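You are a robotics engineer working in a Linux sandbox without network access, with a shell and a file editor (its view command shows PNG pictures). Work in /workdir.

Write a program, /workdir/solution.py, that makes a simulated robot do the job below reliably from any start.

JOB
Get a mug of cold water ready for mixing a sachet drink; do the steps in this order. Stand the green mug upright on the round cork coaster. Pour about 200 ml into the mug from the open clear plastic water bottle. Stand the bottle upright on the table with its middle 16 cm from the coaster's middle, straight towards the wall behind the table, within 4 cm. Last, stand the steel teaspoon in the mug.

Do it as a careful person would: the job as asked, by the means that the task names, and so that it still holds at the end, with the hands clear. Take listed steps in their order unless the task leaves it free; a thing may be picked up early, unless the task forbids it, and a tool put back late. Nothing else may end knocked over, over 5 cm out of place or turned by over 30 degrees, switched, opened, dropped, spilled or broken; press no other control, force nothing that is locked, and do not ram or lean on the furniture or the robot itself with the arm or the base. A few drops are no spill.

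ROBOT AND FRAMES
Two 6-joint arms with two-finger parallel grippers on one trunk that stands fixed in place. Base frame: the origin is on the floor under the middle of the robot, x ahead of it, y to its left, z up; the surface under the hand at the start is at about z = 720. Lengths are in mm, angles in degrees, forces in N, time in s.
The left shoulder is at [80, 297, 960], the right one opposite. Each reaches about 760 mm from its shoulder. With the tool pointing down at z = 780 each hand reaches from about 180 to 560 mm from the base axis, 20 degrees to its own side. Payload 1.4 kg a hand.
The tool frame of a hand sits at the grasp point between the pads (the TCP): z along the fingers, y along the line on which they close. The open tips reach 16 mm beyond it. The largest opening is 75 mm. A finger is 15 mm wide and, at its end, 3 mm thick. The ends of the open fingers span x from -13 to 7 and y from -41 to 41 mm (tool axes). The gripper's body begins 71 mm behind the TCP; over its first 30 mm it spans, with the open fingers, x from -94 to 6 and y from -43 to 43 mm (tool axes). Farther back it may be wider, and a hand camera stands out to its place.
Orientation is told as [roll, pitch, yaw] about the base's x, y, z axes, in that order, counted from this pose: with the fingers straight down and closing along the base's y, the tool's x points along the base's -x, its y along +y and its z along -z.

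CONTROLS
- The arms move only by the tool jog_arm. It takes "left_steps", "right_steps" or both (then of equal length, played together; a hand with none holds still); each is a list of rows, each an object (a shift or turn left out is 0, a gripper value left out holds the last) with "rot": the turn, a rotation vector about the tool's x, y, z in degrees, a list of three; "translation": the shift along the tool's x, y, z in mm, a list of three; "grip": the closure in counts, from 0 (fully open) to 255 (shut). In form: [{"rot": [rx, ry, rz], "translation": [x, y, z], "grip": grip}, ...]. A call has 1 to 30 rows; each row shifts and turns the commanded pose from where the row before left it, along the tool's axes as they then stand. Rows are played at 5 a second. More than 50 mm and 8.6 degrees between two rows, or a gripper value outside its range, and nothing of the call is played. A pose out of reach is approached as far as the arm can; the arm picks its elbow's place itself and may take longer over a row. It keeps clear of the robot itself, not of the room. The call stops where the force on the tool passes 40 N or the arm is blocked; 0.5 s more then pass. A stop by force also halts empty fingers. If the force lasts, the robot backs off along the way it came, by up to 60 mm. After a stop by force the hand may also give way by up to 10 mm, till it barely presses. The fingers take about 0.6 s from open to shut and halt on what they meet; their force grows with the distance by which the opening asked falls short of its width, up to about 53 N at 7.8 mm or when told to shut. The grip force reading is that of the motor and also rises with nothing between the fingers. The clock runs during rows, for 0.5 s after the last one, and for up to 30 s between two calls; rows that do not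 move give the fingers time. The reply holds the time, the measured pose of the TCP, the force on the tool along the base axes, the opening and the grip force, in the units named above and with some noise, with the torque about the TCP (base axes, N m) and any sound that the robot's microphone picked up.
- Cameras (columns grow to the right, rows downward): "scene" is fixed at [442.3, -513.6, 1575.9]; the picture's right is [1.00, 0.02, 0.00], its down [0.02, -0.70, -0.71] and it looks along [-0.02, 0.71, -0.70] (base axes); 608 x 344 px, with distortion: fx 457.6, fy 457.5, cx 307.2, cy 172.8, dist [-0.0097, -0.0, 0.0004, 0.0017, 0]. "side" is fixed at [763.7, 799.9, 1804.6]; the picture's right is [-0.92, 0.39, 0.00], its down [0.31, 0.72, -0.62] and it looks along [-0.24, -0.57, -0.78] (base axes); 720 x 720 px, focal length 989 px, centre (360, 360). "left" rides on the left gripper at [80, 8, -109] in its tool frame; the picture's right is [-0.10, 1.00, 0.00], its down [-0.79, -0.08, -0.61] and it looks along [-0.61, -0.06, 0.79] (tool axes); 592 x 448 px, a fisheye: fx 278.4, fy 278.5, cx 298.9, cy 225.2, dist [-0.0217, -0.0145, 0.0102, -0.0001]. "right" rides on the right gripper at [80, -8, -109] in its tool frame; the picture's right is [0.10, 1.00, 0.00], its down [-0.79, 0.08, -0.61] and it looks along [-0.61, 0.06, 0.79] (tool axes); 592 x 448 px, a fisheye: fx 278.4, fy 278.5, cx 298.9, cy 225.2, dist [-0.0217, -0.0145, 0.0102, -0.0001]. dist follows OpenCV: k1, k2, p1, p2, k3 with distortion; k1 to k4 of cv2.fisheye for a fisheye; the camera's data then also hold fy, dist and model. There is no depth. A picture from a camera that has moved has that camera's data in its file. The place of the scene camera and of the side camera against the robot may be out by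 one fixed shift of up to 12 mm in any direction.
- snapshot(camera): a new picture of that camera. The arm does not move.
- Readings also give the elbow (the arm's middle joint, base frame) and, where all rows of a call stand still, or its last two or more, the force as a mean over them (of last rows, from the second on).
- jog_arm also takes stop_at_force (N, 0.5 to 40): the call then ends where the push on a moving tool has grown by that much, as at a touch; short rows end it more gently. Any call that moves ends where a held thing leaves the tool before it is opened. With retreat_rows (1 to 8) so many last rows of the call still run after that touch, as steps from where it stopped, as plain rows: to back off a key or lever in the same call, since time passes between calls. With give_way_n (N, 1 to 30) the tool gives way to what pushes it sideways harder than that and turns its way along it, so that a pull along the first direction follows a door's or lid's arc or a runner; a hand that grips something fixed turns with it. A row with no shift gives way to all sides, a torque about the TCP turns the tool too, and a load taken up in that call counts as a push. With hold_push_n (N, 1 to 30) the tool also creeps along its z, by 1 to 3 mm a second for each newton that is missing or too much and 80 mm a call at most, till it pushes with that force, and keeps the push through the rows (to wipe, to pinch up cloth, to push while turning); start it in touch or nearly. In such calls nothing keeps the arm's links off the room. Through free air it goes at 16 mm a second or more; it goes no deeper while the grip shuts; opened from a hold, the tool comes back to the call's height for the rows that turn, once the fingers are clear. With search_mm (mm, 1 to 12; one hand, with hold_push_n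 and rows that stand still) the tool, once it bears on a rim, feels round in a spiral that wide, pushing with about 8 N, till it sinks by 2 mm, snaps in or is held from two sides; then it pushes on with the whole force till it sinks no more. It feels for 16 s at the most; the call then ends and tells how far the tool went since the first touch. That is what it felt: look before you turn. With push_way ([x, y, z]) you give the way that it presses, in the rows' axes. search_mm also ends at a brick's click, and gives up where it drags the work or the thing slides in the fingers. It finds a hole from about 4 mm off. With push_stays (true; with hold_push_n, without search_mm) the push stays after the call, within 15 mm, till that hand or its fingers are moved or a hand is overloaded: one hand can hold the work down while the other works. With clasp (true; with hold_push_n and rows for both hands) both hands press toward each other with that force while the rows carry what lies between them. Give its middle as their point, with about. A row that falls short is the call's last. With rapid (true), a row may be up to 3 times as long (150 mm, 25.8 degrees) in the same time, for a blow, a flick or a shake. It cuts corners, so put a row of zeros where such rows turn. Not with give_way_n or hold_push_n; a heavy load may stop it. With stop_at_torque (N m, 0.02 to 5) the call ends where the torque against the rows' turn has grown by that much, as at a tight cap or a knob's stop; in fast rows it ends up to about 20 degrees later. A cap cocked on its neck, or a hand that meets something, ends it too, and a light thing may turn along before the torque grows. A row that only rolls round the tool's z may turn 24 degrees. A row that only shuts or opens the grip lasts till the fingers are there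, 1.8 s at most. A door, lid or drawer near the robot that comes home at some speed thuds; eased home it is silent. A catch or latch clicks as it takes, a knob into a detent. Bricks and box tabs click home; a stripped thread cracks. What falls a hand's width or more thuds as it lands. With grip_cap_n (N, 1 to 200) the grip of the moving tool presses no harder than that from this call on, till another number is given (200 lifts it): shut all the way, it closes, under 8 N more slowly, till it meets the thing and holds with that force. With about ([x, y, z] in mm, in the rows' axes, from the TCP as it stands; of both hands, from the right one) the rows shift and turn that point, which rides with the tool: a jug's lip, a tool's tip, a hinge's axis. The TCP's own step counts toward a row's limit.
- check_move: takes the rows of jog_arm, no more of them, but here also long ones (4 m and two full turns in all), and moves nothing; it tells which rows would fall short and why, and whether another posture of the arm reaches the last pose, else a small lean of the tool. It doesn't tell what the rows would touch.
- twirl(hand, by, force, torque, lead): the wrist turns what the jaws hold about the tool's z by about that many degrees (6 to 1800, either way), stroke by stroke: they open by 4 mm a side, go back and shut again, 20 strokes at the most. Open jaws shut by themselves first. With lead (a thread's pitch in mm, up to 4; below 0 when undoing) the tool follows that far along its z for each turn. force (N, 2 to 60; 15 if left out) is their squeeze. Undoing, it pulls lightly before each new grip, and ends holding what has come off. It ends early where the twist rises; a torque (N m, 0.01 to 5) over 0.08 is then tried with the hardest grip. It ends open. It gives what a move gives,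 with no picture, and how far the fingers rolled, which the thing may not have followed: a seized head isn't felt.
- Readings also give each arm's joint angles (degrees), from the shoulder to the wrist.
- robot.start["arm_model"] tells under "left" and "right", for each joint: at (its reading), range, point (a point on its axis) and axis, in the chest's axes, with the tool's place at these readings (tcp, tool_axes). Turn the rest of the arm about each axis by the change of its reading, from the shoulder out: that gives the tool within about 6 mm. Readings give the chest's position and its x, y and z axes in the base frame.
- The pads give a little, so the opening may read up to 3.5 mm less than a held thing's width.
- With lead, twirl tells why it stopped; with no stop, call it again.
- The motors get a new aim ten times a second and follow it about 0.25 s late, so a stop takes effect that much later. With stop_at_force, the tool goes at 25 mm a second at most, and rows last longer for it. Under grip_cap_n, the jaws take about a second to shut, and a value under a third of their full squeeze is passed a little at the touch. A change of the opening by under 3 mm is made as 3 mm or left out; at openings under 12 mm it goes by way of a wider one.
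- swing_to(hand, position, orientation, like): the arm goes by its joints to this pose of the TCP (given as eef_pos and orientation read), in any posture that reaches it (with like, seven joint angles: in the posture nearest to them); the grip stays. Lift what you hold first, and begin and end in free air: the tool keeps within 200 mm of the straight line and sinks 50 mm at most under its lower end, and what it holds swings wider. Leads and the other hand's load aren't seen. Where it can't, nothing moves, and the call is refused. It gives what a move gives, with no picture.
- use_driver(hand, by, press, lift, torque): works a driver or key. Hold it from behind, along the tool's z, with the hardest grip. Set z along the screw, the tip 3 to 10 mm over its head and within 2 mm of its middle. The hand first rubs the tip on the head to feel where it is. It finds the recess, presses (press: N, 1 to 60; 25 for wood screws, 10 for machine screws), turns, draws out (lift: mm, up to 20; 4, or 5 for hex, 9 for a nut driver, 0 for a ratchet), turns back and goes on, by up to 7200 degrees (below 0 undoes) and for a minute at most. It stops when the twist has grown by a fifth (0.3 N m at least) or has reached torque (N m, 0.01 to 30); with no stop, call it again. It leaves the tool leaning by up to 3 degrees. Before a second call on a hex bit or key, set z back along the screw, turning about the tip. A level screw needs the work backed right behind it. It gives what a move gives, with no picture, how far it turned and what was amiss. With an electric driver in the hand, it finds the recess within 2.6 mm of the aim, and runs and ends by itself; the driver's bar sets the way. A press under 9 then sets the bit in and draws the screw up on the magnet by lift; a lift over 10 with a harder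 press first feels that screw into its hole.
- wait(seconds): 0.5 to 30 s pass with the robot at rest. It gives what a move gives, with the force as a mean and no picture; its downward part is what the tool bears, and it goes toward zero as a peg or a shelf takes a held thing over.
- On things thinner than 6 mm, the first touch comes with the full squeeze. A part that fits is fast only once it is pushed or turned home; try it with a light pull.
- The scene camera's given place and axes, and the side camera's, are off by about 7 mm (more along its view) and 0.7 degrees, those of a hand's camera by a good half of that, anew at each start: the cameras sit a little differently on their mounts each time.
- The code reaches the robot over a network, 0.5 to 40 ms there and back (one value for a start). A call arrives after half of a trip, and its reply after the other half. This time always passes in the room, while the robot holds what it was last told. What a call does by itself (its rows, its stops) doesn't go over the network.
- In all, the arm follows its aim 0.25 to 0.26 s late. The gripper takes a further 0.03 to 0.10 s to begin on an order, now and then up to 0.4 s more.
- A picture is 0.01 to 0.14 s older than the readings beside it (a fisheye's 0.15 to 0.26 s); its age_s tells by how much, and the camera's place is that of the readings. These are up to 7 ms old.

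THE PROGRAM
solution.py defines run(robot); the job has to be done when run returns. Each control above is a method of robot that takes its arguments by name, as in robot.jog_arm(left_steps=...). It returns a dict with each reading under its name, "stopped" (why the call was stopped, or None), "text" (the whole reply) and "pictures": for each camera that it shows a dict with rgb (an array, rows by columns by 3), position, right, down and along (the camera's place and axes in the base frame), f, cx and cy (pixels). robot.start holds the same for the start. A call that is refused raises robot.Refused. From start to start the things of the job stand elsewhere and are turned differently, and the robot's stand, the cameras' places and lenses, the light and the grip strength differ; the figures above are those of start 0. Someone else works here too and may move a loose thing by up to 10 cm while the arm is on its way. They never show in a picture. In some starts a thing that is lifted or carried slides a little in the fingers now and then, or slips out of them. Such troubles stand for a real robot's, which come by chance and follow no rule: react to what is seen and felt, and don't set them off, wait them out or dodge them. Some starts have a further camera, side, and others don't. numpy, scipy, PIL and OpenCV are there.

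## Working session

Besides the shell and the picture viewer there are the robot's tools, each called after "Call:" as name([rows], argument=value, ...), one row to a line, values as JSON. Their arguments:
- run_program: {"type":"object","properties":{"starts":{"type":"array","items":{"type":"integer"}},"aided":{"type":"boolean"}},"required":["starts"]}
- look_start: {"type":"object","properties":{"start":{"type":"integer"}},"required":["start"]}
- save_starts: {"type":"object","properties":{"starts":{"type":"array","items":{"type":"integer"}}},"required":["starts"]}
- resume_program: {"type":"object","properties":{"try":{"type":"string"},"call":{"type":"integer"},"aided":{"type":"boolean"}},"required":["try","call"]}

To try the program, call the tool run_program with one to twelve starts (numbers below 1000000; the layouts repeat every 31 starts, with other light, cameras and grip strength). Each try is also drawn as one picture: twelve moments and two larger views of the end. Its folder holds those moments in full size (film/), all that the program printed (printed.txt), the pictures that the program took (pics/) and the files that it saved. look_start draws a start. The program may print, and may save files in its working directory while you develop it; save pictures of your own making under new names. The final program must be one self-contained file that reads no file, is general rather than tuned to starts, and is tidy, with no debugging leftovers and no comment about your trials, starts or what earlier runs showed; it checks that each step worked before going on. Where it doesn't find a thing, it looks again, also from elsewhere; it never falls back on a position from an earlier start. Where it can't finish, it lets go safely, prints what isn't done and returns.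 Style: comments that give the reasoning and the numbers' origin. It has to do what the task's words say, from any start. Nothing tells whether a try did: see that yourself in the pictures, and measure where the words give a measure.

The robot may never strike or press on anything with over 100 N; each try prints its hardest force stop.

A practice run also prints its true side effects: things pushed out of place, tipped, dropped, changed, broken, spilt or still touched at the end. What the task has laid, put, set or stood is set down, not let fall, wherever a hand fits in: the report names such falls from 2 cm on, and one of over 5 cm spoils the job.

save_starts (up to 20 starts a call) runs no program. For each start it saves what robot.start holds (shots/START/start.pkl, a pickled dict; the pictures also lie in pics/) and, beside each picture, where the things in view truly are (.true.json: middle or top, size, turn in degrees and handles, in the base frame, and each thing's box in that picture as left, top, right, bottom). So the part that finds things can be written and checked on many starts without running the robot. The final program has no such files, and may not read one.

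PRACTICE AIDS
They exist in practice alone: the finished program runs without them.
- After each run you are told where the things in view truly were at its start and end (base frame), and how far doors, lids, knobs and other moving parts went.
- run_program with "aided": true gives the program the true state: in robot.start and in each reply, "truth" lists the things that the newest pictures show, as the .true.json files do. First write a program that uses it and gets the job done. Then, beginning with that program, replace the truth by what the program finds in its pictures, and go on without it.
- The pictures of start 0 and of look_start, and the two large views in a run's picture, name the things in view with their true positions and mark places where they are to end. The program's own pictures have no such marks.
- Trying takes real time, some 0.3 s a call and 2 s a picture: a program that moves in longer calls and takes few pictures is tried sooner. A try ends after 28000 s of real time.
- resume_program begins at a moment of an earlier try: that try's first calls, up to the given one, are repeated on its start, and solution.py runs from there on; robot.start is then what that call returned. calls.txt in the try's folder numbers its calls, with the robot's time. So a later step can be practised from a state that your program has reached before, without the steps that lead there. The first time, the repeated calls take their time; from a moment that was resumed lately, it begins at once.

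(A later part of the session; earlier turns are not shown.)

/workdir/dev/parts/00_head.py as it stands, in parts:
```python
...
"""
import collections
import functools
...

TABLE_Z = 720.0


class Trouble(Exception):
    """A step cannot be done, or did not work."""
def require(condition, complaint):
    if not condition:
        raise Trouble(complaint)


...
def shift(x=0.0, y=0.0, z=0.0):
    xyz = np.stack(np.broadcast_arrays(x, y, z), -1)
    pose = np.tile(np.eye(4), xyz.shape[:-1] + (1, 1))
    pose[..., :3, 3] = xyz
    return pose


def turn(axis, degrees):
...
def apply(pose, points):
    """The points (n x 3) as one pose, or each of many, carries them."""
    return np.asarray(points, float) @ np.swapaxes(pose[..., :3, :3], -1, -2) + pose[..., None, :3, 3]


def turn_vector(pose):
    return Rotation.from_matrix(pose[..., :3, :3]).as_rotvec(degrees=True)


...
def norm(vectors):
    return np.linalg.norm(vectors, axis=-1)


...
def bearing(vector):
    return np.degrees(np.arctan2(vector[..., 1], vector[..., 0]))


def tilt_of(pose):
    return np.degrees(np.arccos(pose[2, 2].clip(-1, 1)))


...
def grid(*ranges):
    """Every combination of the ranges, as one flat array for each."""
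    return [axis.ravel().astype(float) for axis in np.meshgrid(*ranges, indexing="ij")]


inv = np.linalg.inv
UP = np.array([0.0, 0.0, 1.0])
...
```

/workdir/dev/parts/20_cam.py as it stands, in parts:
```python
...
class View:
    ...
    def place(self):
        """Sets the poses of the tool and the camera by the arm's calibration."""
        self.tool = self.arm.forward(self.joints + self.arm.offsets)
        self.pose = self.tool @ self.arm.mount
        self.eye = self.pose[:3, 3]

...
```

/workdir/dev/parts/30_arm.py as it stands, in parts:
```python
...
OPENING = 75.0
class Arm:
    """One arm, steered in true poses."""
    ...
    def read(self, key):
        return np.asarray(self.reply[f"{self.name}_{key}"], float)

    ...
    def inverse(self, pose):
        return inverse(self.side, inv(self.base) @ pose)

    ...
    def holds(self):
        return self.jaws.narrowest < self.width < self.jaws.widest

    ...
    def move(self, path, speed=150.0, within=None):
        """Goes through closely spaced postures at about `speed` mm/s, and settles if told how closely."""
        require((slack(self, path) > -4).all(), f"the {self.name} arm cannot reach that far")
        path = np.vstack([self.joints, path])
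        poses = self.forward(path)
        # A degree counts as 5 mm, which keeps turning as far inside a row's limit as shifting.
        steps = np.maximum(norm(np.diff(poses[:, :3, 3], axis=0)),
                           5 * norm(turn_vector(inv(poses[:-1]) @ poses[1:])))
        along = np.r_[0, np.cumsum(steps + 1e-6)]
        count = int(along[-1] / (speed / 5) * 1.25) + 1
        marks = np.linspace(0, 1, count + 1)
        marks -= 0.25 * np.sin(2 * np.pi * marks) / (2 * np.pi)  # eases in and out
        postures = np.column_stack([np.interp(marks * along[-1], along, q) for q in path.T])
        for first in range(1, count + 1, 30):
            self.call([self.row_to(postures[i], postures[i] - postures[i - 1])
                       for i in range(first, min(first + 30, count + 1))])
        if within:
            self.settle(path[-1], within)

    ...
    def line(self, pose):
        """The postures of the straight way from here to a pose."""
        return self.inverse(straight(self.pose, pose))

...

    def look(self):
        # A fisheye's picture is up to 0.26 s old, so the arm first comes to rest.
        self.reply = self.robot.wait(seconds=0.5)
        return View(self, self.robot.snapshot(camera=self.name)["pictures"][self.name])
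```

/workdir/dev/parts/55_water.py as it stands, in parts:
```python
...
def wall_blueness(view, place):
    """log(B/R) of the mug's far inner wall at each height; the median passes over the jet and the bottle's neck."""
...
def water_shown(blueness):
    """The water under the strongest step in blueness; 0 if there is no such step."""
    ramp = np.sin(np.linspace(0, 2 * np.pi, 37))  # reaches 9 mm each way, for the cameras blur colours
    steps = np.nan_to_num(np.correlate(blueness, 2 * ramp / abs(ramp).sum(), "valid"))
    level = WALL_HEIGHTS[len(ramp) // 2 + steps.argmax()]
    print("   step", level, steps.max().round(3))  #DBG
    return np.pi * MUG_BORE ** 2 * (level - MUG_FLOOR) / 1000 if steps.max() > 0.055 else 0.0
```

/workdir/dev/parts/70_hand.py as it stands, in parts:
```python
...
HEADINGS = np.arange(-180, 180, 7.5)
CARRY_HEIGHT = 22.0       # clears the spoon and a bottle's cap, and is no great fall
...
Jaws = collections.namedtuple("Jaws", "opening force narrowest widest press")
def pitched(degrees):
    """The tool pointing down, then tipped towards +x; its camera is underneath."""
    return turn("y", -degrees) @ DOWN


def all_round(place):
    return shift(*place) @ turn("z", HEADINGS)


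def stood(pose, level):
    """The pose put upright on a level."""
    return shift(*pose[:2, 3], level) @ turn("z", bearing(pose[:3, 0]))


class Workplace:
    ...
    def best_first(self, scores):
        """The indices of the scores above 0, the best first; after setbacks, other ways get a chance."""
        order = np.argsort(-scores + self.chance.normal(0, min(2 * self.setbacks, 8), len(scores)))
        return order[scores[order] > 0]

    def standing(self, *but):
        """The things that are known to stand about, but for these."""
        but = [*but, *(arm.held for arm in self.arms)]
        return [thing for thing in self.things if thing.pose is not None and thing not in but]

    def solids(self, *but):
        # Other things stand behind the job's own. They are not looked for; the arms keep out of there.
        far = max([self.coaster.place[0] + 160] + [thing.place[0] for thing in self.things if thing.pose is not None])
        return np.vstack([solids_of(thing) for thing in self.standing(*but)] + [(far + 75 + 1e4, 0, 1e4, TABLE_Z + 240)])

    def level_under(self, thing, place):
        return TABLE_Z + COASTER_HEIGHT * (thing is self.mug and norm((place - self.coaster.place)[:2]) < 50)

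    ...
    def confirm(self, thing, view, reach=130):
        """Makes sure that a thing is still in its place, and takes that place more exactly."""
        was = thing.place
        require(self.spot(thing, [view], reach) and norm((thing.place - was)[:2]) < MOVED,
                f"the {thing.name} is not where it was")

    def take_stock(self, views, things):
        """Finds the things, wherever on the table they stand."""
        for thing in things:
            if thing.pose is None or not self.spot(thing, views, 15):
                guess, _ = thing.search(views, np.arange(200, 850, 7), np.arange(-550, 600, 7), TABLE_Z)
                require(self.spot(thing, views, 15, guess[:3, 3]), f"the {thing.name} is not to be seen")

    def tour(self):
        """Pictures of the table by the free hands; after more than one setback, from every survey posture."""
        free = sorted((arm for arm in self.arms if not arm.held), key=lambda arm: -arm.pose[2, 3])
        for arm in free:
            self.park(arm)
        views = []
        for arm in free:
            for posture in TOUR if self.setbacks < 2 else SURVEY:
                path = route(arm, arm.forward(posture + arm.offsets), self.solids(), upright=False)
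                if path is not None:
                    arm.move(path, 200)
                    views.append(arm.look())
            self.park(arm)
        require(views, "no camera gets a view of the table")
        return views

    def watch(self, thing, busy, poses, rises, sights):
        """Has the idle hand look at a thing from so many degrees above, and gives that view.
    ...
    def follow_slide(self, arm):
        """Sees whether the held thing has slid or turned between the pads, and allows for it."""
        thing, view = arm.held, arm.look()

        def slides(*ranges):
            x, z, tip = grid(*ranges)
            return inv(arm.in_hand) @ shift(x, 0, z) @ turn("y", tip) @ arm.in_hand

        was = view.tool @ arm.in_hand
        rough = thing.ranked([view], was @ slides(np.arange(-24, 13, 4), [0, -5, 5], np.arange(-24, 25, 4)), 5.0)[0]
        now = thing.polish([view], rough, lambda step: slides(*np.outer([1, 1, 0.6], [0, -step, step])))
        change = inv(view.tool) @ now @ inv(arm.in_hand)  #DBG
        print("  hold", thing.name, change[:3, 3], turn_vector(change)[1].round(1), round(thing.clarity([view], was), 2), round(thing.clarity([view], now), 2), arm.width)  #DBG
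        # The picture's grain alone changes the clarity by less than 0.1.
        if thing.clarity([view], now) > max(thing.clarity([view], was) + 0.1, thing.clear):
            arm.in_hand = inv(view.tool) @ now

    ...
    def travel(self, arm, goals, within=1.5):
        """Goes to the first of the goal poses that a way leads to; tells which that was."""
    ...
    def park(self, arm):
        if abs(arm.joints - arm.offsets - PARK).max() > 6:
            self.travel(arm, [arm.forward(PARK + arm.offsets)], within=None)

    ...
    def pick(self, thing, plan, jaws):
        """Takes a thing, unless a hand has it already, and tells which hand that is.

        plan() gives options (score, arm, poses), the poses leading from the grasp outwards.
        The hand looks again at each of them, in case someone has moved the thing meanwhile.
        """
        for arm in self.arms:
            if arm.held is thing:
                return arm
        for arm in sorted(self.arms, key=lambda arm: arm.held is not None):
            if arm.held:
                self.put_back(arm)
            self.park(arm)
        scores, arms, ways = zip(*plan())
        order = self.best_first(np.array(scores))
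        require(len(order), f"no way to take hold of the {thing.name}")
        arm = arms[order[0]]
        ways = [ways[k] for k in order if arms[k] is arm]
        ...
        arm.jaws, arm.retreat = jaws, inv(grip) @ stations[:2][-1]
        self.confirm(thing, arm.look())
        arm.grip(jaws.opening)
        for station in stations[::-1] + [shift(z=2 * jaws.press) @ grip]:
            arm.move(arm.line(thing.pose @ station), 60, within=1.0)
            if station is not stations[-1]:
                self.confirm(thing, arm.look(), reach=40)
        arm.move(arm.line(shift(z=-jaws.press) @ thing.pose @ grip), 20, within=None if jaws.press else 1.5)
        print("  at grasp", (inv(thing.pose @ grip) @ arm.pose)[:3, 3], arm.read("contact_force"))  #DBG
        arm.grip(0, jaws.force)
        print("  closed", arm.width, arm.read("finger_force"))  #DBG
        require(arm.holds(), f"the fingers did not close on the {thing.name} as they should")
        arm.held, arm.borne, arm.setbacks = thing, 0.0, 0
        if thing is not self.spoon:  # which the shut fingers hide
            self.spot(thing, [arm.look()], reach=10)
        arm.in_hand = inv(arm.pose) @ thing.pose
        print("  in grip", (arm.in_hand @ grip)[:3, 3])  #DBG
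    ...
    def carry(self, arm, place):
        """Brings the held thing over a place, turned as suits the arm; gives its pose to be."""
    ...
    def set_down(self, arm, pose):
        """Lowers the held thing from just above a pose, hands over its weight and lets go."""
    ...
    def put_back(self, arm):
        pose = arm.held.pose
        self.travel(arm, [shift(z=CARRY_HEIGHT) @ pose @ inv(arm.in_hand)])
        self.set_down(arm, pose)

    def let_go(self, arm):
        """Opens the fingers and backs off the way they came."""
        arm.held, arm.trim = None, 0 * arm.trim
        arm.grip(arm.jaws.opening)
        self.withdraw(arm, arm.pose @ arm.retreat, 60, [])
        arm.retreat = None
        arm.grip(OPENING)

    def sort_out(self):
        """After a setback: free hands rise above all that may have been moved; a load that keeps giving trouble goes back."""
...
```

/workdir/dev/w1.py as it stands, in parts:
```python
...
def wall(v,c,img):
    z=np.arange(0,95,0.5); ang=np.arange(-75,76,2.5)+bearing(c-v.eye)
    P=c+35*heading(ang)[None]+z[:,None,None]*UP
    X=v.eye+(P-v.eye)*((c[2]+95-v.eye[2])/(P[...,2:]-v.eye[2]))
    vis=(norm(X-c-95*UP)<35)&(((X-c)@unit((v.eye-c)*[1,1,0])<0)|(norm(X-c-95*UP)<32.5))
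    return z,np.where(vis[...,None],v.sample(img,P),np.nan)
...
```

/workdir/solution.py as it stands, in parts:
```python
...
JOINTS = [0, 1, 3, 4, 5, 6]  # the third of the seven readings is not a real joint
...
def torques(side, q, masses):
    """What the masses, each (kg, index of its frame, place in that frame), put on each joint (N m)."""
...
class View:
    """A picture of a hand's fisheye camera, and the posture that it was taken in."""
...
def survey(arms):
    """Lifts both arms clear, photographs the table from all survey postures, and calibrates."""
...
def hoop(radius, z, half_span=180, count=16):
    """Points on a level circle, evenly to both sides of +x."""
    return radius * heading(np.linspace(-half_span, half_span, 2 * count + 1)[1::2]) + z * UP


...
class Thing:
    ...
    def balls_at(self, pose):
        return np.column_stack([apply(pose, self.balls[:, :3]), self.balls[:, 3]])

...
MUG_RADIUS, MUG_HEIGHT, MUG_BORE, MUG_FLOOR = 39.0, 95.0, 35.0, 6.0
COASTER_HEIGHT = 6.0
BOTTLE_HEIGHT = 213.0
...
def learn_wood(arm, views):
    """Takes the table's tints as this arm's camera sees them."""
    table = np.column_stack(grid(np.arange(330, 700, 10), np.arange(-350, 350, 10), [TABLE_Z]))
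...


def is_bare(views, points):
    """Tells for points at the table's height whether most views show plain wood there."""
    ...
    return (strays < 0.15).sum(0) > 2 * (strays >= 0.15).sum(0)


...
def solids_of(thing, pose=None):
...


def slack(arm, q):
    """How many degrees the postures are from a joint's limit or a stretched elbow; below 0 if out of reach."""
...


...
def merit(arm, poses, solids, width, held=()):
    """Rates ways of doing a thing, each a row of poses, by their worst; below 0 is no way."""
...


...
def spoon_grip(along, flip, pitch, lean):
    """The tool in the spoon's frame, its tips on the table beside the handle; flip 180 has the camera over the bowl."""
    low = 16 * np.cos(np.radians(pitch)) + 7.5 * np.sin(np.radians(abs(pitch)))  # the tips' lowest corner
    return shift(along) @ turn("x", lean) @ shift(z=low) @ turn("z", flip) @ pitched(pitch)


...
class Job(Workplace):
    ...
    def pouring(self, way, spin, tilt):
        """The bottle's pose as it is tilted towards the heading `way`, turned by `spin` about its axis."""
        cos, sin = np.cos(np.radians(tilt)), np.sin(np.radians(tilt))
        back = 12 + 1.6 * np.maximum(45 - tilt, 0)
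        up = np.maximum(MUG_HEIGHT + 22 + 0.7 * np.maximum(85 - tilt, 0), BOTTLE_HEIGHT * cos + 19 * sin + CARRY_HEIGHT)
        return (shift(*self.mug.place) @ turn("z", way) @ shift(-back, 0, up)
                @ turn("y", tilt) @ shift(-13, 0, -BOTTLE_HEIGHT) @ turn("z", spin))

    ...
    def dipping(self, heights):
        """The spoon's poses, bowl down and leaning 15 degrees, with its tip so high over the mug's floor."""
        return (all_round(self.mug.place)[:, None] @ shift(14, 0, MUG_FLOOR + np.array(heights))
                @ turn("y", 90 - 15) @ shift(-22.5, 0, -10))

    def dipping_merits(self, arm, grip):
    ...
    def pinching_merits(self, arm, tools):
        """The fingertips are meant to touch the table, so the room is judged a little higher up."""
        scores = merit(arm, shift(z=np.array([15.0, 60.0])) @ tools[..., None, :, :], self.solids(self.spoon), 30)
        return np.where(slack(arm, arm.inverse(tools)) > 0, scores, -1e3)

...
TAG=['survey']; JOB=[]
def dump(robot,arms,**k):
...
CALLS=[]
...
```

```bash
cd /workdir/dev; python - <<'E'
def sub(path, old, new, n=1):
    s=open(path).read(); assert s.count(old)==n,(path,old,s.count(old)); open(path,'w').write(s.replace(old,new))
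p='parts/70_hand.py'
sub(p,'np.arange(-24, 13, 4), [0, -5, 5],','np.arange(-12, 25, 4), [0, -5, 5, 10],')
sub(p,'sorted(self.arms, key=lambda arm: arm.held is not None)','self.in_turn()',2)
sub(p,'sorted((arm for arm in self.arms if not arm.held), key=lambda arm: -arm.pose[2, 3])','[arm for arm in self.in_turn() if not arm.held]')
sub(p,'''    def standing(self''','''    def in_turn(self):
        """The arms in the order in which they best get out of the way: empty before laden, high before low."""
        return sorted(self.arms, key=lambda arm: (arm.held is not None, -arm.pose[2, 3]))

    def standing(self''')
E
cat > parts/80_job.py <<'E'

# ------------------------------------------------------------------------- the job

WATER = 200.0         # asked for
BOTTLE_OFFSET = 160.0  # asked for: from the coaster towards the wall, which is straight ahead
SETBACKS = 10         # after so many the job is given up

# The mug is wider than the jaws open, so they pinch its wall. The more the hand is pitched,
# the longer the chord that a finger cuts in the mug, so the less deep it goes.
MUG_JAWS = Jaws(48, 200, 1.5, 20, 0)
RIM_GRIPS = [(25, 15, -2), (38, 12, 0), (50, 9, 2), (62, 6, 4)]  # pitch, depth, lead that centres the chord

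# The bottle is thin, so it gets half the full squeeze. It is taken as near its weight's
# middle as the camera under the hand allows.
BOTTLE_JAWS = Jaws(OPENING, 25, 48, 70, 0)
BOTTLE_GRIP = shift(-4, 0, 100) @ pitched(75)


def spoon_grip(along, flip, pitch, lean):
    """The tool in the spoon's frame, its tips on the table beside the handle; flip 180 has the camera over the bowl."""
    low = 16 * np.cos(np.radians(pitch)) + 7.5 * np.sin(np.radians(abs(pitch)))  # the tips' lowest corner
    return shift(along) @ turn("x", lean) @ shift(z=low) @ turn("z", flip) @ pitched(pitch)


# Each grip comes with what it costs: leaning sideways lifts one fingertip off the thin handle.
# With the first kind the fingers clear the mug's rim by 9 mm or more. The second kind only
# has to move the spoon, so it takes the handle where that arches highest.
SPOON_JAWS = Jaws(30, 200, 1, 14, 4)
DIPPING_GRIPS = [(spoon_grip(-84, flip, pitch, lean), 0.8 * abs(lean))
                 for flip, pitch in [(180, -20), (180, -10), (180, 0), (0, 34), (0, 28)] for lean in (0, -8, 8)]
SHIFTING_GRIPS = [(spoon_grip(-52, flip, pitch, lean), 0.8 * abs(lean))
                  for flip in (0, 180) for pitch in (-20, 0, 18, 34) for lean in (0, -12, 12, -24, 24)]


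class Job(Workplace):
    """The four steps, and the checks that they hold."""

    def __init__(self, robot):
        super().__init__(robot)
        self.water = 0.0     # in the mug, as last seen
        self.dipped = False  # whether the spoon was last seen in the mug

    def mug_goal(self):
        return self.coaster.place + COASTER_HEIGHT * UP

    def bottle_goal(self):
        return self.coaster.place + [BOTTLE_OFFSET, 0, 0]

    def off(self, thing, goal):
        return norm((thing.place - goal)[:2]) if thing in self.standing() else np.inf

    def undone(self):
        """The steps that are not done, as last seen. The limits leave room for the cameras' 5 mm or 10 ml."""
        known = self.coaster.pose is not None
        steps = {self.place_mug: known and self.off(self.mug, self.mug_goal()) < 14,
                 self.pour_water: self.water > WATER - 18,
                 self.stand_bottle: known and self.off(self.bottle, self.bottle_goal()) < 28,
                 self.stand_spoon: self.dipped}
        return [step for step, done in steps.items() if not done]

    def look_round(self):
        if self.overview:
            views = self.tour()
        else:
            views = survey(self.arms)
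            for arm in self.arms:
                learn_wood(arm, views)
            self.overview = views
        held = [arm.held for arm in self.arms]
        self.take_stock(views, [thing for thing in self.things if thing not in held and not (thing is self.spoon and self.dipped)])

    def work(self):
        """Does what is still to do, in order, and looks over the table after each step that frees the hands."""
        self.look_round()
        while self.undone():
            step = self.undone()[0]
            step()
            if not any(arm.held for arm in self.arms):
                self.look_round()
            require(step not in self.undone(), f"'{step.__name__.replace('_', ' ')}' has not worked out")

    # The mug

    def plan_mug(self):
        body = solids_of(self.mug)
        body[0, 3] -= 60  # one finger goes inside
        others, lifts = self.solids(self.mug), shift(z=np.array([0.0, 50.0]))
        turns = abs((HEADINGS[:, None] - HEADINGS + 180) % 360 - 180)
        for arm, (pitch, depth, lead), side in itertools.product(self.arms, RIM_GRIPS, (-1, 1)):
            grip = shift(lead, 35 * side, MUG_HEIGHT - depth) @ pitched(pitch)
            picks, puts = (lifts @ (all_round(place) @ grip)[:, None] for place in (self.mug.place, self.mug_goal()))
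            then = (merit(arm, puts, others, MUG_JAWS.opening) - 0.04 * turns).max(1)
            scores = np.minimum(merit(arm, picks, np.vstack([others, body]), MUG_JAWS.opening), then) - 0.1 * pitch + 10
            yield from ((score, arm, poses) for score, poses in zip(scores, picks))

    def place_mug(self):
        arm = self.pick(self.mug, self.plan_mug, MUG_JAWS)
        pose = self.carry(arm, self.mug_goal())
        self.watch(self.coaster, arm, pose @ inv(arm.in_hand) @ [arm.retreat, np.eye(4)], (30, 40, 50), hoop(50, 6, count=4))
        self.set_down(arm, shift(*(self.mug_goal() - pose[:3, 3])) @ pose)

    # The bottle

    def pouring(self, way, spin, tilt):
        """The bottle's pose as it is tilted towards the heading `way`, turned by `spin` about its axis.

        From 45 degrees on, long before water comes, its lip (13 mm off the axis) is 12 mm short
        of the mug's middle. It comes down to 22 mm over the rim, with its foot clear of the table.
        """
        cos, sin = np.cos(np.radians(tilt)), np.sin(np.radians(tilt))
        back = 12 + 1.6 * np.maximum(45 - tilt, 0)
        up = np.maximum(MUG_HEIGHT + 22 + 0.7 * np.maximum(85 - tilt, 0), BOTTLE_HEIGHT * cos + 19 * sin + CARRY_HEIGHT)
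        return (shift(*self.mug.place) @ turn("z", way) @ shift(-back, 0, up)
                @ turn("y", tilt) @ shift(-13, 0, -BOTTLE_HEIGHT) @ turn("z", spin))

    def pouring_merits(self, arm, grip):
        way, spin = grid(np.arange(-180, 180, 15), [-60, -45, -30, 30, 45, 60])
        poses = self.pouring(way[:, None], spin[:, None], np.array([0, 20, 40, 55, 72, 84, 96.0])) @ grip
        return way, spin, merit(arm, poses, self.solids(self.bottle), self.bottle.girth, self.bottle.balls_at(inv(grip)))

    def plan_bottle(self):
        """The hand comes from the side; if it can, from so far that a bottle moved by 10 cm is still clear of it."""
        others, backs = self.solids(self.bottle), shift(*np.transpose([(0, 0, 0), (-38, 0, 0), (-75, 0, 0), (-115, 0, 15), (-155, 0, 40)]))
        for arm in self.arms:
            picks, puts = (all_round(place)[:, None] @ backs @ BOTTLE_GRIP for place in (self.bottle.place, self.bottle_goal()))
            later = merit(arm, puts[:, :3], others, OPENING).max()
            if self.pour_water in self.undone():
                later = min(later, self.pouring_merits(arm, BOTTLE_GRIP)[2].max() + 10)
            for count in (3, 4, 5):
                scores = merit(arm, picks[:, :count], others, OPENING)
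                scores = np.minimum(scores, later) + 0.1 * scores - arm.side + 3 * (count - 3)
                yield from ((score, arm, poses[:count]) for score, poses in zip(scores, picks))

    def pour_water(self):
        """Tilts the bottle bit by bit while the other hand's camera reads the waterline in the mug."""
        arm = self.pick(self.bottle, self.plan_bottle, BOTTLE_JAWS)

        def grip():  # with the bottle's x taken along the fingers
            return turn("z", -bearing(inv(arm.in_hand)[:3, 2])) @ inv(arm.in_hand)

        ways, spins, scores = self.pouring_merits(arm, grip())
        starts = self.pouring(ways, spins, 0 * ways) @ grip()
        order = self.best_first(scores + 8 - 0.02 * norm(turn_vector(inv(arm.pose) @ starts))
                                - 0.01 * norm(starts[:, :3, 3] - arm.pose[:3, 3]))
        k = order[self.travel(arm, starts[order])]
        print("pour", ways[k], spins[k], round(scores[k]))  #DBG

        def tools(tilts):
            return self.pouring(ways[k], spins[k], tilts) @ grip()

        def tip(start, end, speed, within=None):
            arm.move(arm.inverse(tools(np.linspace(start, end, 2 + int(abs(end - start) / 2))[1:])), speed, within)
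            return end

        far_wall = np.vstack([hoop(-MUG_BORE, z, 60, count=2) for z in (30, 57)])
        view = self.watch(self.mug, arm, tools(np.array([20, 40, 60, 96, 84.0])), (46, 53, 60), far_wall)
        dry = 0 if self.water else np.nan_to_num(wall_blueness(view, self.mug.place))
        untilted = self.bottle.mass + self.water / 1000

        def read_water():
            view = arm.other.look()
            self.confirm(self.mug, view, reach=20)
            water = water_shown(wall_blueness(view, self.mug.place) - dry)
            require(water > self.water - 40, "the waterline is not to be seen")
            self.water, self.bottle.mass = water, untilted - water / 1000
            print(f"  tilt {tilt:.1f} {tilt_of(arm.pose @ arm.in_hand):.1f} water {water:.0f}")  #DBG

        tilt = 0.0
        try:
            read_water()
            while self.water < WATER - 6:
                # Even a brimful bottle gives less than 100 ml by 70 degrees, and a half-full one has
                # begun by 87. Then each degree gives 20 to 24 ml, within 3 s. At 100 it is empty.
                require(tilt < (100 if self.water else 87), "the water does not come, or is not to be seen")
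                if tilt < 65:
                    tilt = tip(tilt, 45 if tilt < 30 else 70, 100, within=1.5)
                else:
                    tilt = tip(tilt, tilt + np.clip((WATER - self.water) / 28, 0.5, 2.5), 20)
                before = tilt_of(arm.pose @ arm.in_hand)
                self.follow_slide(arm)
                tilt += tilt_of(arm.pose @ arm.in_hand) - before
                arm.wait(2.0)
                read_water()
        finally:
            if arm.holds():
                tilt = tip(tilt, 0, 80)
        read_water()
        print(f"{self.water:.0f} ml are in the mug")

    def stand_bottle(self):
        arm = self.pick(self.bottle, self.plan_bottle, BOTTLE_JAWS)
        self.park(arm.other)
        self.set_down(arm, self.carry(arm, self.bottle_goal()))

    # The spoon

    def dipping(self, heights):
        """The spoon's poses, bowl down and leaning 15 degrees, with its tip so high over the mug's floor.

        The tip enters the mug in the middle and ends 14 mm aside, so that the handle falls back on the rim.
        """
        heights = np.array(heights, float)
        return (all_round(self.mug.place)[:, None] @ shift(np.interp(heights, [0, 90], [14, 0]), 0, MUG_FLOOR + heights)
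                @ turn("y", 90 - 15) @ shift(-22.5, 0, -10))

    def dipping_merits(self, arm, grip):
        body = solids_of(self.mug)
        body[0, 3] -= 25  # the fingertips go inside
        poses = self.dipping([4, 60, 115]) @ grip
        poses = np.concatenate([poses, poses[:, :1] @ shift(z=-50)], 1)
        return merit(arm, poses, np.vstack([self.solids(self.mug, self.spoon), body]), 22)

    def pinching_merits(self, arm, tools):
        """The fingertips are meant to touch the table, so the room is judged a little higher up."""
        scores = merit(arm, shift(z=np.array([15.0, 60.0])) @ tools[..., None, :, :], self.solids(self.spoon), SPOON_JAWS.opening)
        return np.where(slack(arm, arm.inverse(tools)) > 0, scores, -1e3)

    def plan_spoon(self, grips=DIPPING_GRIPS):
        for arm, (grip, cost) in itertools.product(self.arms, grips):
            tool = self.spoon.pose @ grip
            score = self.pinching_merits(arm, tool[None])[0]
            if score > 0 and grips is DIPPING_GRIPS:
                score = min(score, self.dipping_merits(arm, grip).max() + 5)
            yield score - cost, arm, shift(z=np.array([0.0, 60.0])) @ tool

    def shift_spoon(self):
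        """Lays the spoon on bare table nearby, turned so that it can be taken for dipping."""
        arm = self.pick(self.spoon, lambda: self.plan_spoon(SHIFTING_GRIPS), SPOON_JAWS)
        x, y, yaw = grid(np.arange(300, 600, 50), np.arange(-350, 450, 50), np.arange(-180, 180, 30))
        poses = shift(x, y, TABLE_Z) @ turn("z", yaw) @ shift(47)
        around = apply(poses, np.column_stack(grid(np.arange(-145, 60, 25), [-40, 0, 40], [0])))
        gaps = [norm(around[..., :2] - solid[:2]) - solid[2] for solid in self.solids()]
        poses = poses[is_bare(self.overview, around).all(1) & (np.min(gaps, (0, 2)) > 0)]
        again = [self.pinching_merits(taker, poses @ grip) for taker in self.arms for grip, cost in DIPPING_GRIPS
                 if not cost and self.dipping_merits(taker, grip).max() > 0]
        scores = np.minimum(self.pinching_merits(arm, poses @ inv(arm.in_hand)), np.max(again, 0, initial=-1e3))
        poses = poses[self.best_first(scores - 0.03 * norm(poses[:, :3, 3] - self.spoon.place))]
        self.set_down(arm, poses[self.travel(arm, shift(z=CARRY_HEIGHT) @ poses @ inv(arm.in_hand))])
        self.look_round()

    def stand_spoon(self):
        # A score under 22 means less than a centimetre of room, or a joint near its limit.
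        if self.spoon in self.standing() and max(score for score, _, _ in self.plan_spoon()) < 22:
            self.shift_spoon()
        arm = self.pick(self.spoon, self.plan_spoon, SPOON_JAWS)
        grip = inv(arm.in_hand)
        above = self.dipping([115])[:, 0] @ grip
        order = self.best_first(self.dipping_merits(arm, grip) + 6 - 0.03 * norm(turn_vector(inv(arm.pose) @ above)))
        k = order[self.travel(arm, above[order])]
        self.watch(self.mug, arm, self.dipping([60, 4])[k] @ grip, (30, 40, 50), hoop(39, MUG_HEIGHT, count=4))
        for height in (90, 4):
            arm.move(arm.line(self.dipping([height])[k, 0] @ grip), 40, within=1.5)
            arm.look(), arm.other.look()  #DBG
        print("  dipped", arm.read("contact_force"))  #DBG
        arm.jaws, arm.retreat = SPOON_JAWS._replace(opening=22), shift(z=-50)
        self.let_go(arm)
        arm.look(), arm.other.look()  #DBG
        self.dipped, self.spoon.pose = True, None

    def give_up(self):
        """Sets down what a hand still holds, where it came from or else right below, and clears the hands away."""
        for arm in self.in_turn():
            with contextlib.suppress(Trouble):
                if arm.held:
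                    self.put_back(arm)
            with contextlib.suppress(Trouble):
                if arm.held:
                    pose = arm.pose @ arm.in_hand
                    self.set_down(arm, stood(pose, self.level_under(arm.held, pose[:3, 3])))
                if arm.retreat is not None:
                    self.let_go(arm)
                self.park(arm)


def run(robot):
    job = Job(robot)
    while job.setbacks < SETBACKS:
        try:
            if job.setbacks and job.overview:
                job.sort_out()
            job.work()
            print(f"done: the mug is {job.off(job.mug, job.mug_goal()):.0f} mm off the coaster's middle, "
                  f"the bottle {job.off(job.bottle, job.bottle_goal()):.0f} mm off its place")
            return
        except Trouble as trouble:
            print(f"setback: {trouble}")
            job.setbacks += 1
    if job.coaster.pose is not None:
        job.give_up()
    print("not done:", ", ".join(step.__name__.replace("_", " ") for step in job.undone()) or "the last check")
E
sed -i 's/^import collections/import collections\nimport contextlib/' parts/00_head.py
python - <<'E'
def sub(path, old, new, n=1):
    s=open(path).read(); assert s.count(old)==n,(path,old,s.count(old)); open(path,'w').write(s.replace(old,new))
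sub('/workdir/dev/parts/30_arm.py','''    def look(self):
        # A fisheye's picture is up to 0.26 s old, so the arm first comes to rest.
        self.reply = self.robot.wait(seconds=0.5)
''','''    def wait(self, seconds):
        self.reply = self.robot.wait(seconds=seconds)

    def look(self):
        self.wait(0.5)  # a fisheye's picture is up to 0.26 s old, so the arm first comes to rest
''')
E
cat > build.py <<'E'
import glob,sys
def source(extra=None,debug=True):
    s=''.join(open(f).read() for f in sorted(glob.glob('/workdir/dev/parts/*.py')))
    if not debug: s=''.join(l for l in s.splitlines(True) if not l.rstrip().endswith('#DBG'))
    if extra: s+='\n'+open(extra).read()
    return s.rstrip('\n')+'\n'
if __name__=='__main__':
    open('/workdir/solution.py','w').write(source(sys.argv[1]) if len(sys.argv)>1 else source(debug=False))
E
cat > hooks.py <<'E'
import pickle, time
class Rec:
    def __init__(s,robot): s.r=robot; s.log=[]; s.Refused=robot.Refused; s.start=robot.start
    def __getattr__(s,n):
        def f(**k):
            o=getattr(s.r,n)(**k); s.log.append((n,k,{a:b for a,b in o.items() if a!='pictures'})); return o
        return f
VIEWS=[]; TAG=['survey']; JOB=[]; CALLS=[]
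_vi=View.__init__
def _vi2(s,arm,pic):
    _vi(s,arm,pic); VIEWS.append(dict(name=arm.name,joints=s.joints,pic=pic,tag=TAG[0],width=arm.width,truth=arm.robot.log[-1][2].get('truth'),clock=arm.reply['clock'],held=arm.held and arm.held.name,in_hand=arm.in_hand,things={t.name:t.pose for t in JOB[0].things},other=(arm.other.held and arm.other.held.name,arm.other.pose@arm.other.in_hand)))
View.__init__=_vi2
np.set_printoptions(precision=1,suppress=True,linewidth=200)
_ac=Arm.call
def _ac2(s,rows,**k):
    try: _ac(s,rows,**k)
    finally: CALLS.append(dict(name=s.name,aim=inverse(s.side,s.aim),read=s.read('joint angles')[JOINTS],motion=s.motion.copy(),tau=torques(s.side,s.joints,s.load),trim=s.trim.copy(),n=len(rows),tag=TAG[0],held=s.held and s.held.name,pose=s.pose,in_hand=s.in_hand,force=s.read('contact_force'),stopped=s.reply['stopped'],clock=s.reply['clock'],width=s.width))
Arm.call=_ac2
_ji=Job.__init__
def _ji2(s,r): _ji(s,r); JOB.append(s)
Job.__init__=_ji2
LOG=open('log.txt','w'); _print=print
def print(*a):
    _print(f'[{len(VIEWS)-1}]',*a,file=LOG,flush=True)
    if str(a[0]).startswith(('setback','done','not done','calib')) or 'ml are' in str(a[0]): _print(*a)
def tagged(name):
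    f=getattr(Job,name)
    @functools.wraps(f)
    def g(s,*a):
        TAG[0]=name if s.overview else 'survey'; print('==',name,round(s.arms[0].robot.log[-1][2]['clock']) if s.arms[0].robot.log else 0,round(time.process_time())); return f(s,*a)
    setattr(Job,name,g)
for n in ('look_round','place_mug','pour_water','stand_bottle','stand_spoon','shift_spoon','sort_out'): tagged(n)
_run=run
def run(robot):
    robot=Rec(robot)
    try: _run(robot)
    finally:
        job=JOB[0]; print('end',round(time.process_time()))
        pickle.dump(dict(start=robot.start,views=VIEWS,calls=CALLS,arms={a.name:dict(offsets=a.offsets,mount=a.mount,base=a.base,field=getattr(a,'field',None)) for a in job.arms},log=robot.log,things={t.name:t.pose for t in job.things}),open('rec.pkl','wb'))
E
cat > mk.sh <<'E'
#!/bin/bash
cd /workdir/dev; python build.py hooks.py; python -c "import ast;ast.parse(open('/workdir/solution.py').read())"
E
./mk.sh; python -m pyflakes ../solution.py 2>&1 | head; df -h /workdir | tail -1; du -sh ../runs
```

```text
python3.13: No module named pyflakes
/dev/vda        252G  2.7G   79G   4% /
996M	../runs
```

```bash
cd /workdir/dev; python - <<'E'
def sub(path, old, new, n=1):
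    s=open(path).read(); assert s.count(old)==n,(path,old,s.count(old)); open(path,'w').write(s.replace(old,new))
sub('parts/30_arm.py','> -4).all()','> -9).all()')
p='parts/70_hand.py'
sub(p,'''        far = max([self.coaster.place[0] + 160] + [thing.place[0] for thing in self.things if thing.pose is not None])
''','''        far = max((thing.place[0] + BOTTLE_OFFSET * (thing is self.coaster) for thing in self.things if thing.pose is not None), default=0)
''')
p='parts/80_job.py'
sub(p,'''WATER = 200.0         # asked for
BOTTLE_OFFSET = 160.0  # asked for: from the coaster towards the wall, which is straight ahead
SETBACKS = 10         # after so many the job is given up
''','''SETBACKS = 10  # after so many the job is given up
''')
sub('parts/00_head.py','''TABLE_Z = 720.0
''','''TABLE_Z = 720.0
WATER = 200.0          # asked for
BOTTLE_OFFSET = 160.0  # asked for: from the coaster towards the wall, which is straight ahead
''')
sub(p,'''        self.water = 0.0     # in the mug, as last seen
        self.dipped = False  # whether the spoon was last seen in the mug
''','''        self.water = 0.0  # in the mug, as last seen
''')
sub(p,'self.stand_spoon: self.dipped}','self.stand_spoon: self.spoon not in self.things}')
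sub(p,''' if thing not in held and not (thing is self.spoon and self.dipped)])''',''' if thing not in held])''')
sub(p,'''        self.dipped, self.spoon.pose = True, None
''','''        self.things.remove(self.spoon)  # from now on it is part of the mug, which it makes taller and wider
        self.mug.solids = np.vstack([self.mug.solids, (0, 55, 130)])
''')
sub(p,'untilted','full',2)
sub(p,'''    if job.coaster.pose is not None:
        job.give_up()
''','''    job.give_up()
''')
E
./mk.sh
```

```text
(no output)
```

Call:
run_program(starts=[0,1,5,2], aided=true)

```text
start 0: the program crashed; ended at 100 s after 69 calls; force stops 0; side effects: none; picture: runs/015_start0/film.png
truly, at the start (base frame, mm): mug middle [603.0, 147.0, 767.0], turned 125.0 degrees; coaster top [465.0, 122.0, 726.0], turned -90.0 degrees; water bottle middle [446.0, -44.0, 826.0], turned 159.0 degrees; pale worktable top top [628.0, -340.0, 720.0], turned -90.0 degrees; teaspoon middle [403.0, 314.0, 727.0], turned -82.0 degrees; lid middle [550.0, -250.0, 726.0], turned -90.0 degrees; coaster middle [465.0, 122.0, 723.0], turned -90.0 degrees; kettle base middle [730.0, -480.0, 732.0], turned -90.0 degrees; drink sachet middle [604.0, -649.0, 725.0], turned 82.0 degrees; kettle lid middle [830.0, -298.0, 926.0], turned to -0.0 degrees (shut 0.0, open 78.0); electric kettle middle [830.0, -333.0, 829.0], turned -90.0 degrees; kettle switch middle [830.0, -404.0, 937.0], turned to 0.0 degrees (shut 0.0, open 14.0)
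truly, at the end (base frame, mm): mug middle [603.0, 147.0, 767.0], turned 125.0 degrees; coaster top [465.0, 122.0, 726.0], turned -90.0 degrees; water bottle middle [446.0, -44.0, 826.0], turned 159.0 degrees; pale worktable top top [628.0, -340.0, 720.0], turned -90.0 degrees; teaspoon middle [403.0, 314.0, 727.0], turned -82.0 degrees
truly, parts that move: kettle lid turns from 0 (shut) to 78 (open) degrees: -0 at the start, -0 to -0 on the way, -0 at the end; kettle switch turns from 0 (shut) to 14 (open) degrees: 0 at the start, 0 to 0 on the way, 0 at the end
calibrated on 3652 matches, 0.30 px left over
Traceback (most recent call last):
  File "solution.py", line 1483, in run
    try: _run(robot)
         ~~~~^^^^^^^
  File "solution.py", line 1438, in run
    job.work()
    ~~~~~~~~^^
  File "solution.py", line 1233, in work
    step()
    ~~~~^^
  File "solution.py", line 1477, in g
    TAG[0]=name if s.overview else 'survey'; print('==',name,round(s.arms[0].robot.log[-1][2]['clock']) if s.arms[0].robot.log else 0,round(time.process_time())); return f(s,*a)
                                                                   ~~~~~~~~~~~~~~~~~~~~~~~~~~^^^^^^^^^
KeyError: 'clock'

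start 1: the program crashed; ended at 101 s after 69 calls; force stops 0; side effects: none; picture: runs/015_start1/film.png
truly, at the start (base frame, mm): mug middle [544.0, 112.0, 767.0], turned -131.0 degrees; coaster top [386.0, 32.0, 726.0], turned -90.0 degrees; water bottle middle [377.0, -98.0, 826.0], turned -169.0 degrees; pale worktable top top [628.0, -290.0, 720.0], turned -90.0 degrees; teaspoon middle [434.0, 298.0, 727.0], turned -13.0 degrees; lid middle [550.0, -200.0, 726.0], turned -90.0 degrees; coaster middle [386.0, 32.0, 723.0], turned -90.0 degrees; kettle base middle [730.0, -430.0, 732.0], turned -90.0 degrees; drink sachet middle [604.0, -599.0, 725.0], turned 82.0 degrees; tear strip middle [645.0, -605.0, 725.0], turned 82.0 degrees; kettle lid middle [830.0, -248.0, 926.0], turned to -0.0 degrees (shut 0.0, open 78.0); kettle switch middle [830.0, -354.0, 937.0], turned to 0.0 degrees (shut 0.0, open 14.0); electric kettle middle [830.0, -283.0, 829.0], turned -90.0 degrees
truly, at the end (base frame, mm): mug middle [544.0, 112.0, 767.0], turned -131.0 degrees; coaster top [386.0, 32.0, 726.0], turned -90.0 degrees; water bottle middle [377.0, -98.0, 826.0], turned -169.0 degrees; pale worktable top top [628.0, -290.0, 720.0], turned -90.0 degrees; teaspoon middle [434.0, 298.0, 727.0], turned -13.0 degrees
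truly, parts that move: kettle lid turns from 0 (shut) to 78 (open) degrees: -0 at the start, -0 to -0 on the way, -0 at the end; kettle switch turns from 0 (shut) to 14 (open) degrees: 0 at the start, 0 to 0 on the way, 0 at the end
calibrated on 3011 matches, 0.31 px left over
Traceback (most recent call last):
  File "solution.py", line 1483, in run
    try: _run(robot)
         ~~~~^^^^^^^
  File "solution.py", line 1438, in run
    job.work()
    ~~~~~~~~^^
  File "solution.py", line 1233, in work
    step()
    ~~~~^^
  File "solution.py", line 1477, in g
    TAG[0]=name if s.overview else 'survey'; print('==',name,round(s.arms[0].robot.log[-1][2]['clock']) if s.arms[0].robot.log else 0,round(time.process_time())); return f(s,*a)
                                                                   ~~~~~~~~~~~~~~~~~~~~~~~~~~^^^^^^^^^
KeyError: 'clock'

start 5: the program crashed; ended at 98 s after 68 calls; force stops 0; side effects: none; picture: runs/015_start5/film.png
truly, at the start (base frame, mm): mug middle [637.0, -152.0, 767.0], turned -102.0 degrees; coaster top [464.0, -83.0, 726.0], turned -90.0 degrees; water bottle middle [504.0, -232.0, 826.0], turned -103.0 degrees; pale worktable top top [677.0, -340.0, 720.0], turned -90.0 degrees; teaspoon middle [506.0, 84.0, 727.0], turned 99.0 degrees; coaster middle [464.0, -83.0, 723.0], turned -90.0 degrees; lid middle [600.0, -250.0, 726.0], turned -90.0 degrees
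truly, at the end (base frame, mm): mug middle [637.0, -152.0, 767.0], turned -102.0 degrees; coaster top [464.0, -83.0, 726.0], turned -90.0 degrees; water bottle middle [504.0, -232.0, 826.0], turned -103.0 degrees; pale worktable top top [677.0, -340.0, 720.0], turned -90.0 degrees; teaspoon middle [506.0, 84.0, 727.0], turned 99.0 degrees
truly, parts that move: kettle switch turns from 0 (shut) to 14 (open) degrees: 0 at the start, 0 to 0 on the way, 0 at the end
calibrated on 3414 matches, 0.39 px left over
Traceback (most recent call last):
  File "solution.py", line 1483, in run
    try: _run(robot)
         ~~~~^^^^^^^
  File "solution.py", line 1438, in run
    job.work()
    ~~~~~~~~^^
  File "solution.py", line 1233, in work
    step()
    ~~~~^^
  File "solution.py", line 1477, in g
    TAG[0]=name if s.overview else 'survey'; print('==',name,round(s.arms[0].robot.log[-1][2]['clock']) if s.arms[0].robot.log else 0,round(time.process_time())); return f(s,*a)
                                                                   ~~~~~~~~~~~~~~~~~~~~~~~~~~^^^^^^^^^
KeyError: 'clock'

start 2: the program crashed; ended at 100 s after 69 calls; force stops 0; side effects: none; picture: runs/015_start2/film.png
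truly, at the start (base frame, mm): mug middle [693.0, -19.0, 767.0], turned 175.0 degrees; coaster top [499.0, 93.0, 726.0], turned -90.0 degrees; water bottle middle [504.0, -83.0, 826.0], turned 88.0 degrees; pale worktable top top [578.0, -240.0, 720.0], turned -90.0 degrees; teaspoon middle [497.0, 283.0, 727.0], turned -117.0 degrees; lid middle [500.0, -150.0, 726.0], turned -90.0 degrees; drink sachet middle [554.0, -549.0, 725.0], turned 82.0 degrees; kettle base middle [680.0, -380.0, 732.0], turned -90.0 degrees; tear strip middle [595.0, -555.0, 725.0], turned 82.0 degrees; coaster middle [499.0, 93.0, 723.0], turned -90.0 degrees; kettle switch middle [780.0, -304.0, 937.0], turned to 0.0 degrees (shut 0.0, open 14.0); kettle lid middle [780.0, -198.0, 926.0], turned to -0.0 degrees (shut 0.0, open 78.0); electric kettle middle [780.0, -233.0, 829.0], turned -90.0 degrees; drink sachet middle [559.0, -641.0, 725.0], turned 96.0 degrees; tear strip middle [600.0, -636.0, 725.0], turned 96.0 degrees
truly, at the end (base frame, mm): mug middle [693.0, -19.0, 767.0], turned 175.0 degrees; coaster top [499.0, 93.0, 726.0], turned -90.0 degrees; water bottle middle [504.0, -83.0, 826.0], turned 88.0 degrees; pale worktable top top [578.0, -240.0, 720.0], turned -90.0 degrees; teaspoon middle [497.0, 283.0, 727.0], turned -117.0 degrees
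truly, parts that move: kettle switch turns from 0 (shut) to 14 (open) degrees: 0 at the start, 0 to 0 on the way, 0 at the end; kettle lid turns from 0 (shut) to 78 (open) degrees: -0 at the start, -0 to -0 on the way, -0 at the end
calibrated on 2988 matches, 0.31 px left over
Traceback (most recent call last):
  File "solution.py", line 1483, in run
    try: _run(robot)
         ~~~~^^^^^^^
  File "solution.py", line 1438, in run
    job.work()
    ~~~~~~~~^^
  File "solution.py", line 1233, in work
    step()
    ~~~~^^
  File "solution.py", line 1477, in g
    TAG[0]=name if s.overview else 'survey'; print('==',name,round(s.arms[0].robot.log[-1][2]['clock']) if s.arms[0].robot.log else 0,round(time.process_time())); return f(s,*a)
                                                                   ~~~~~~~~~~~~~~~~~~~~~~~~~~^^^^^^^^^
KeyError: 'clock'
```

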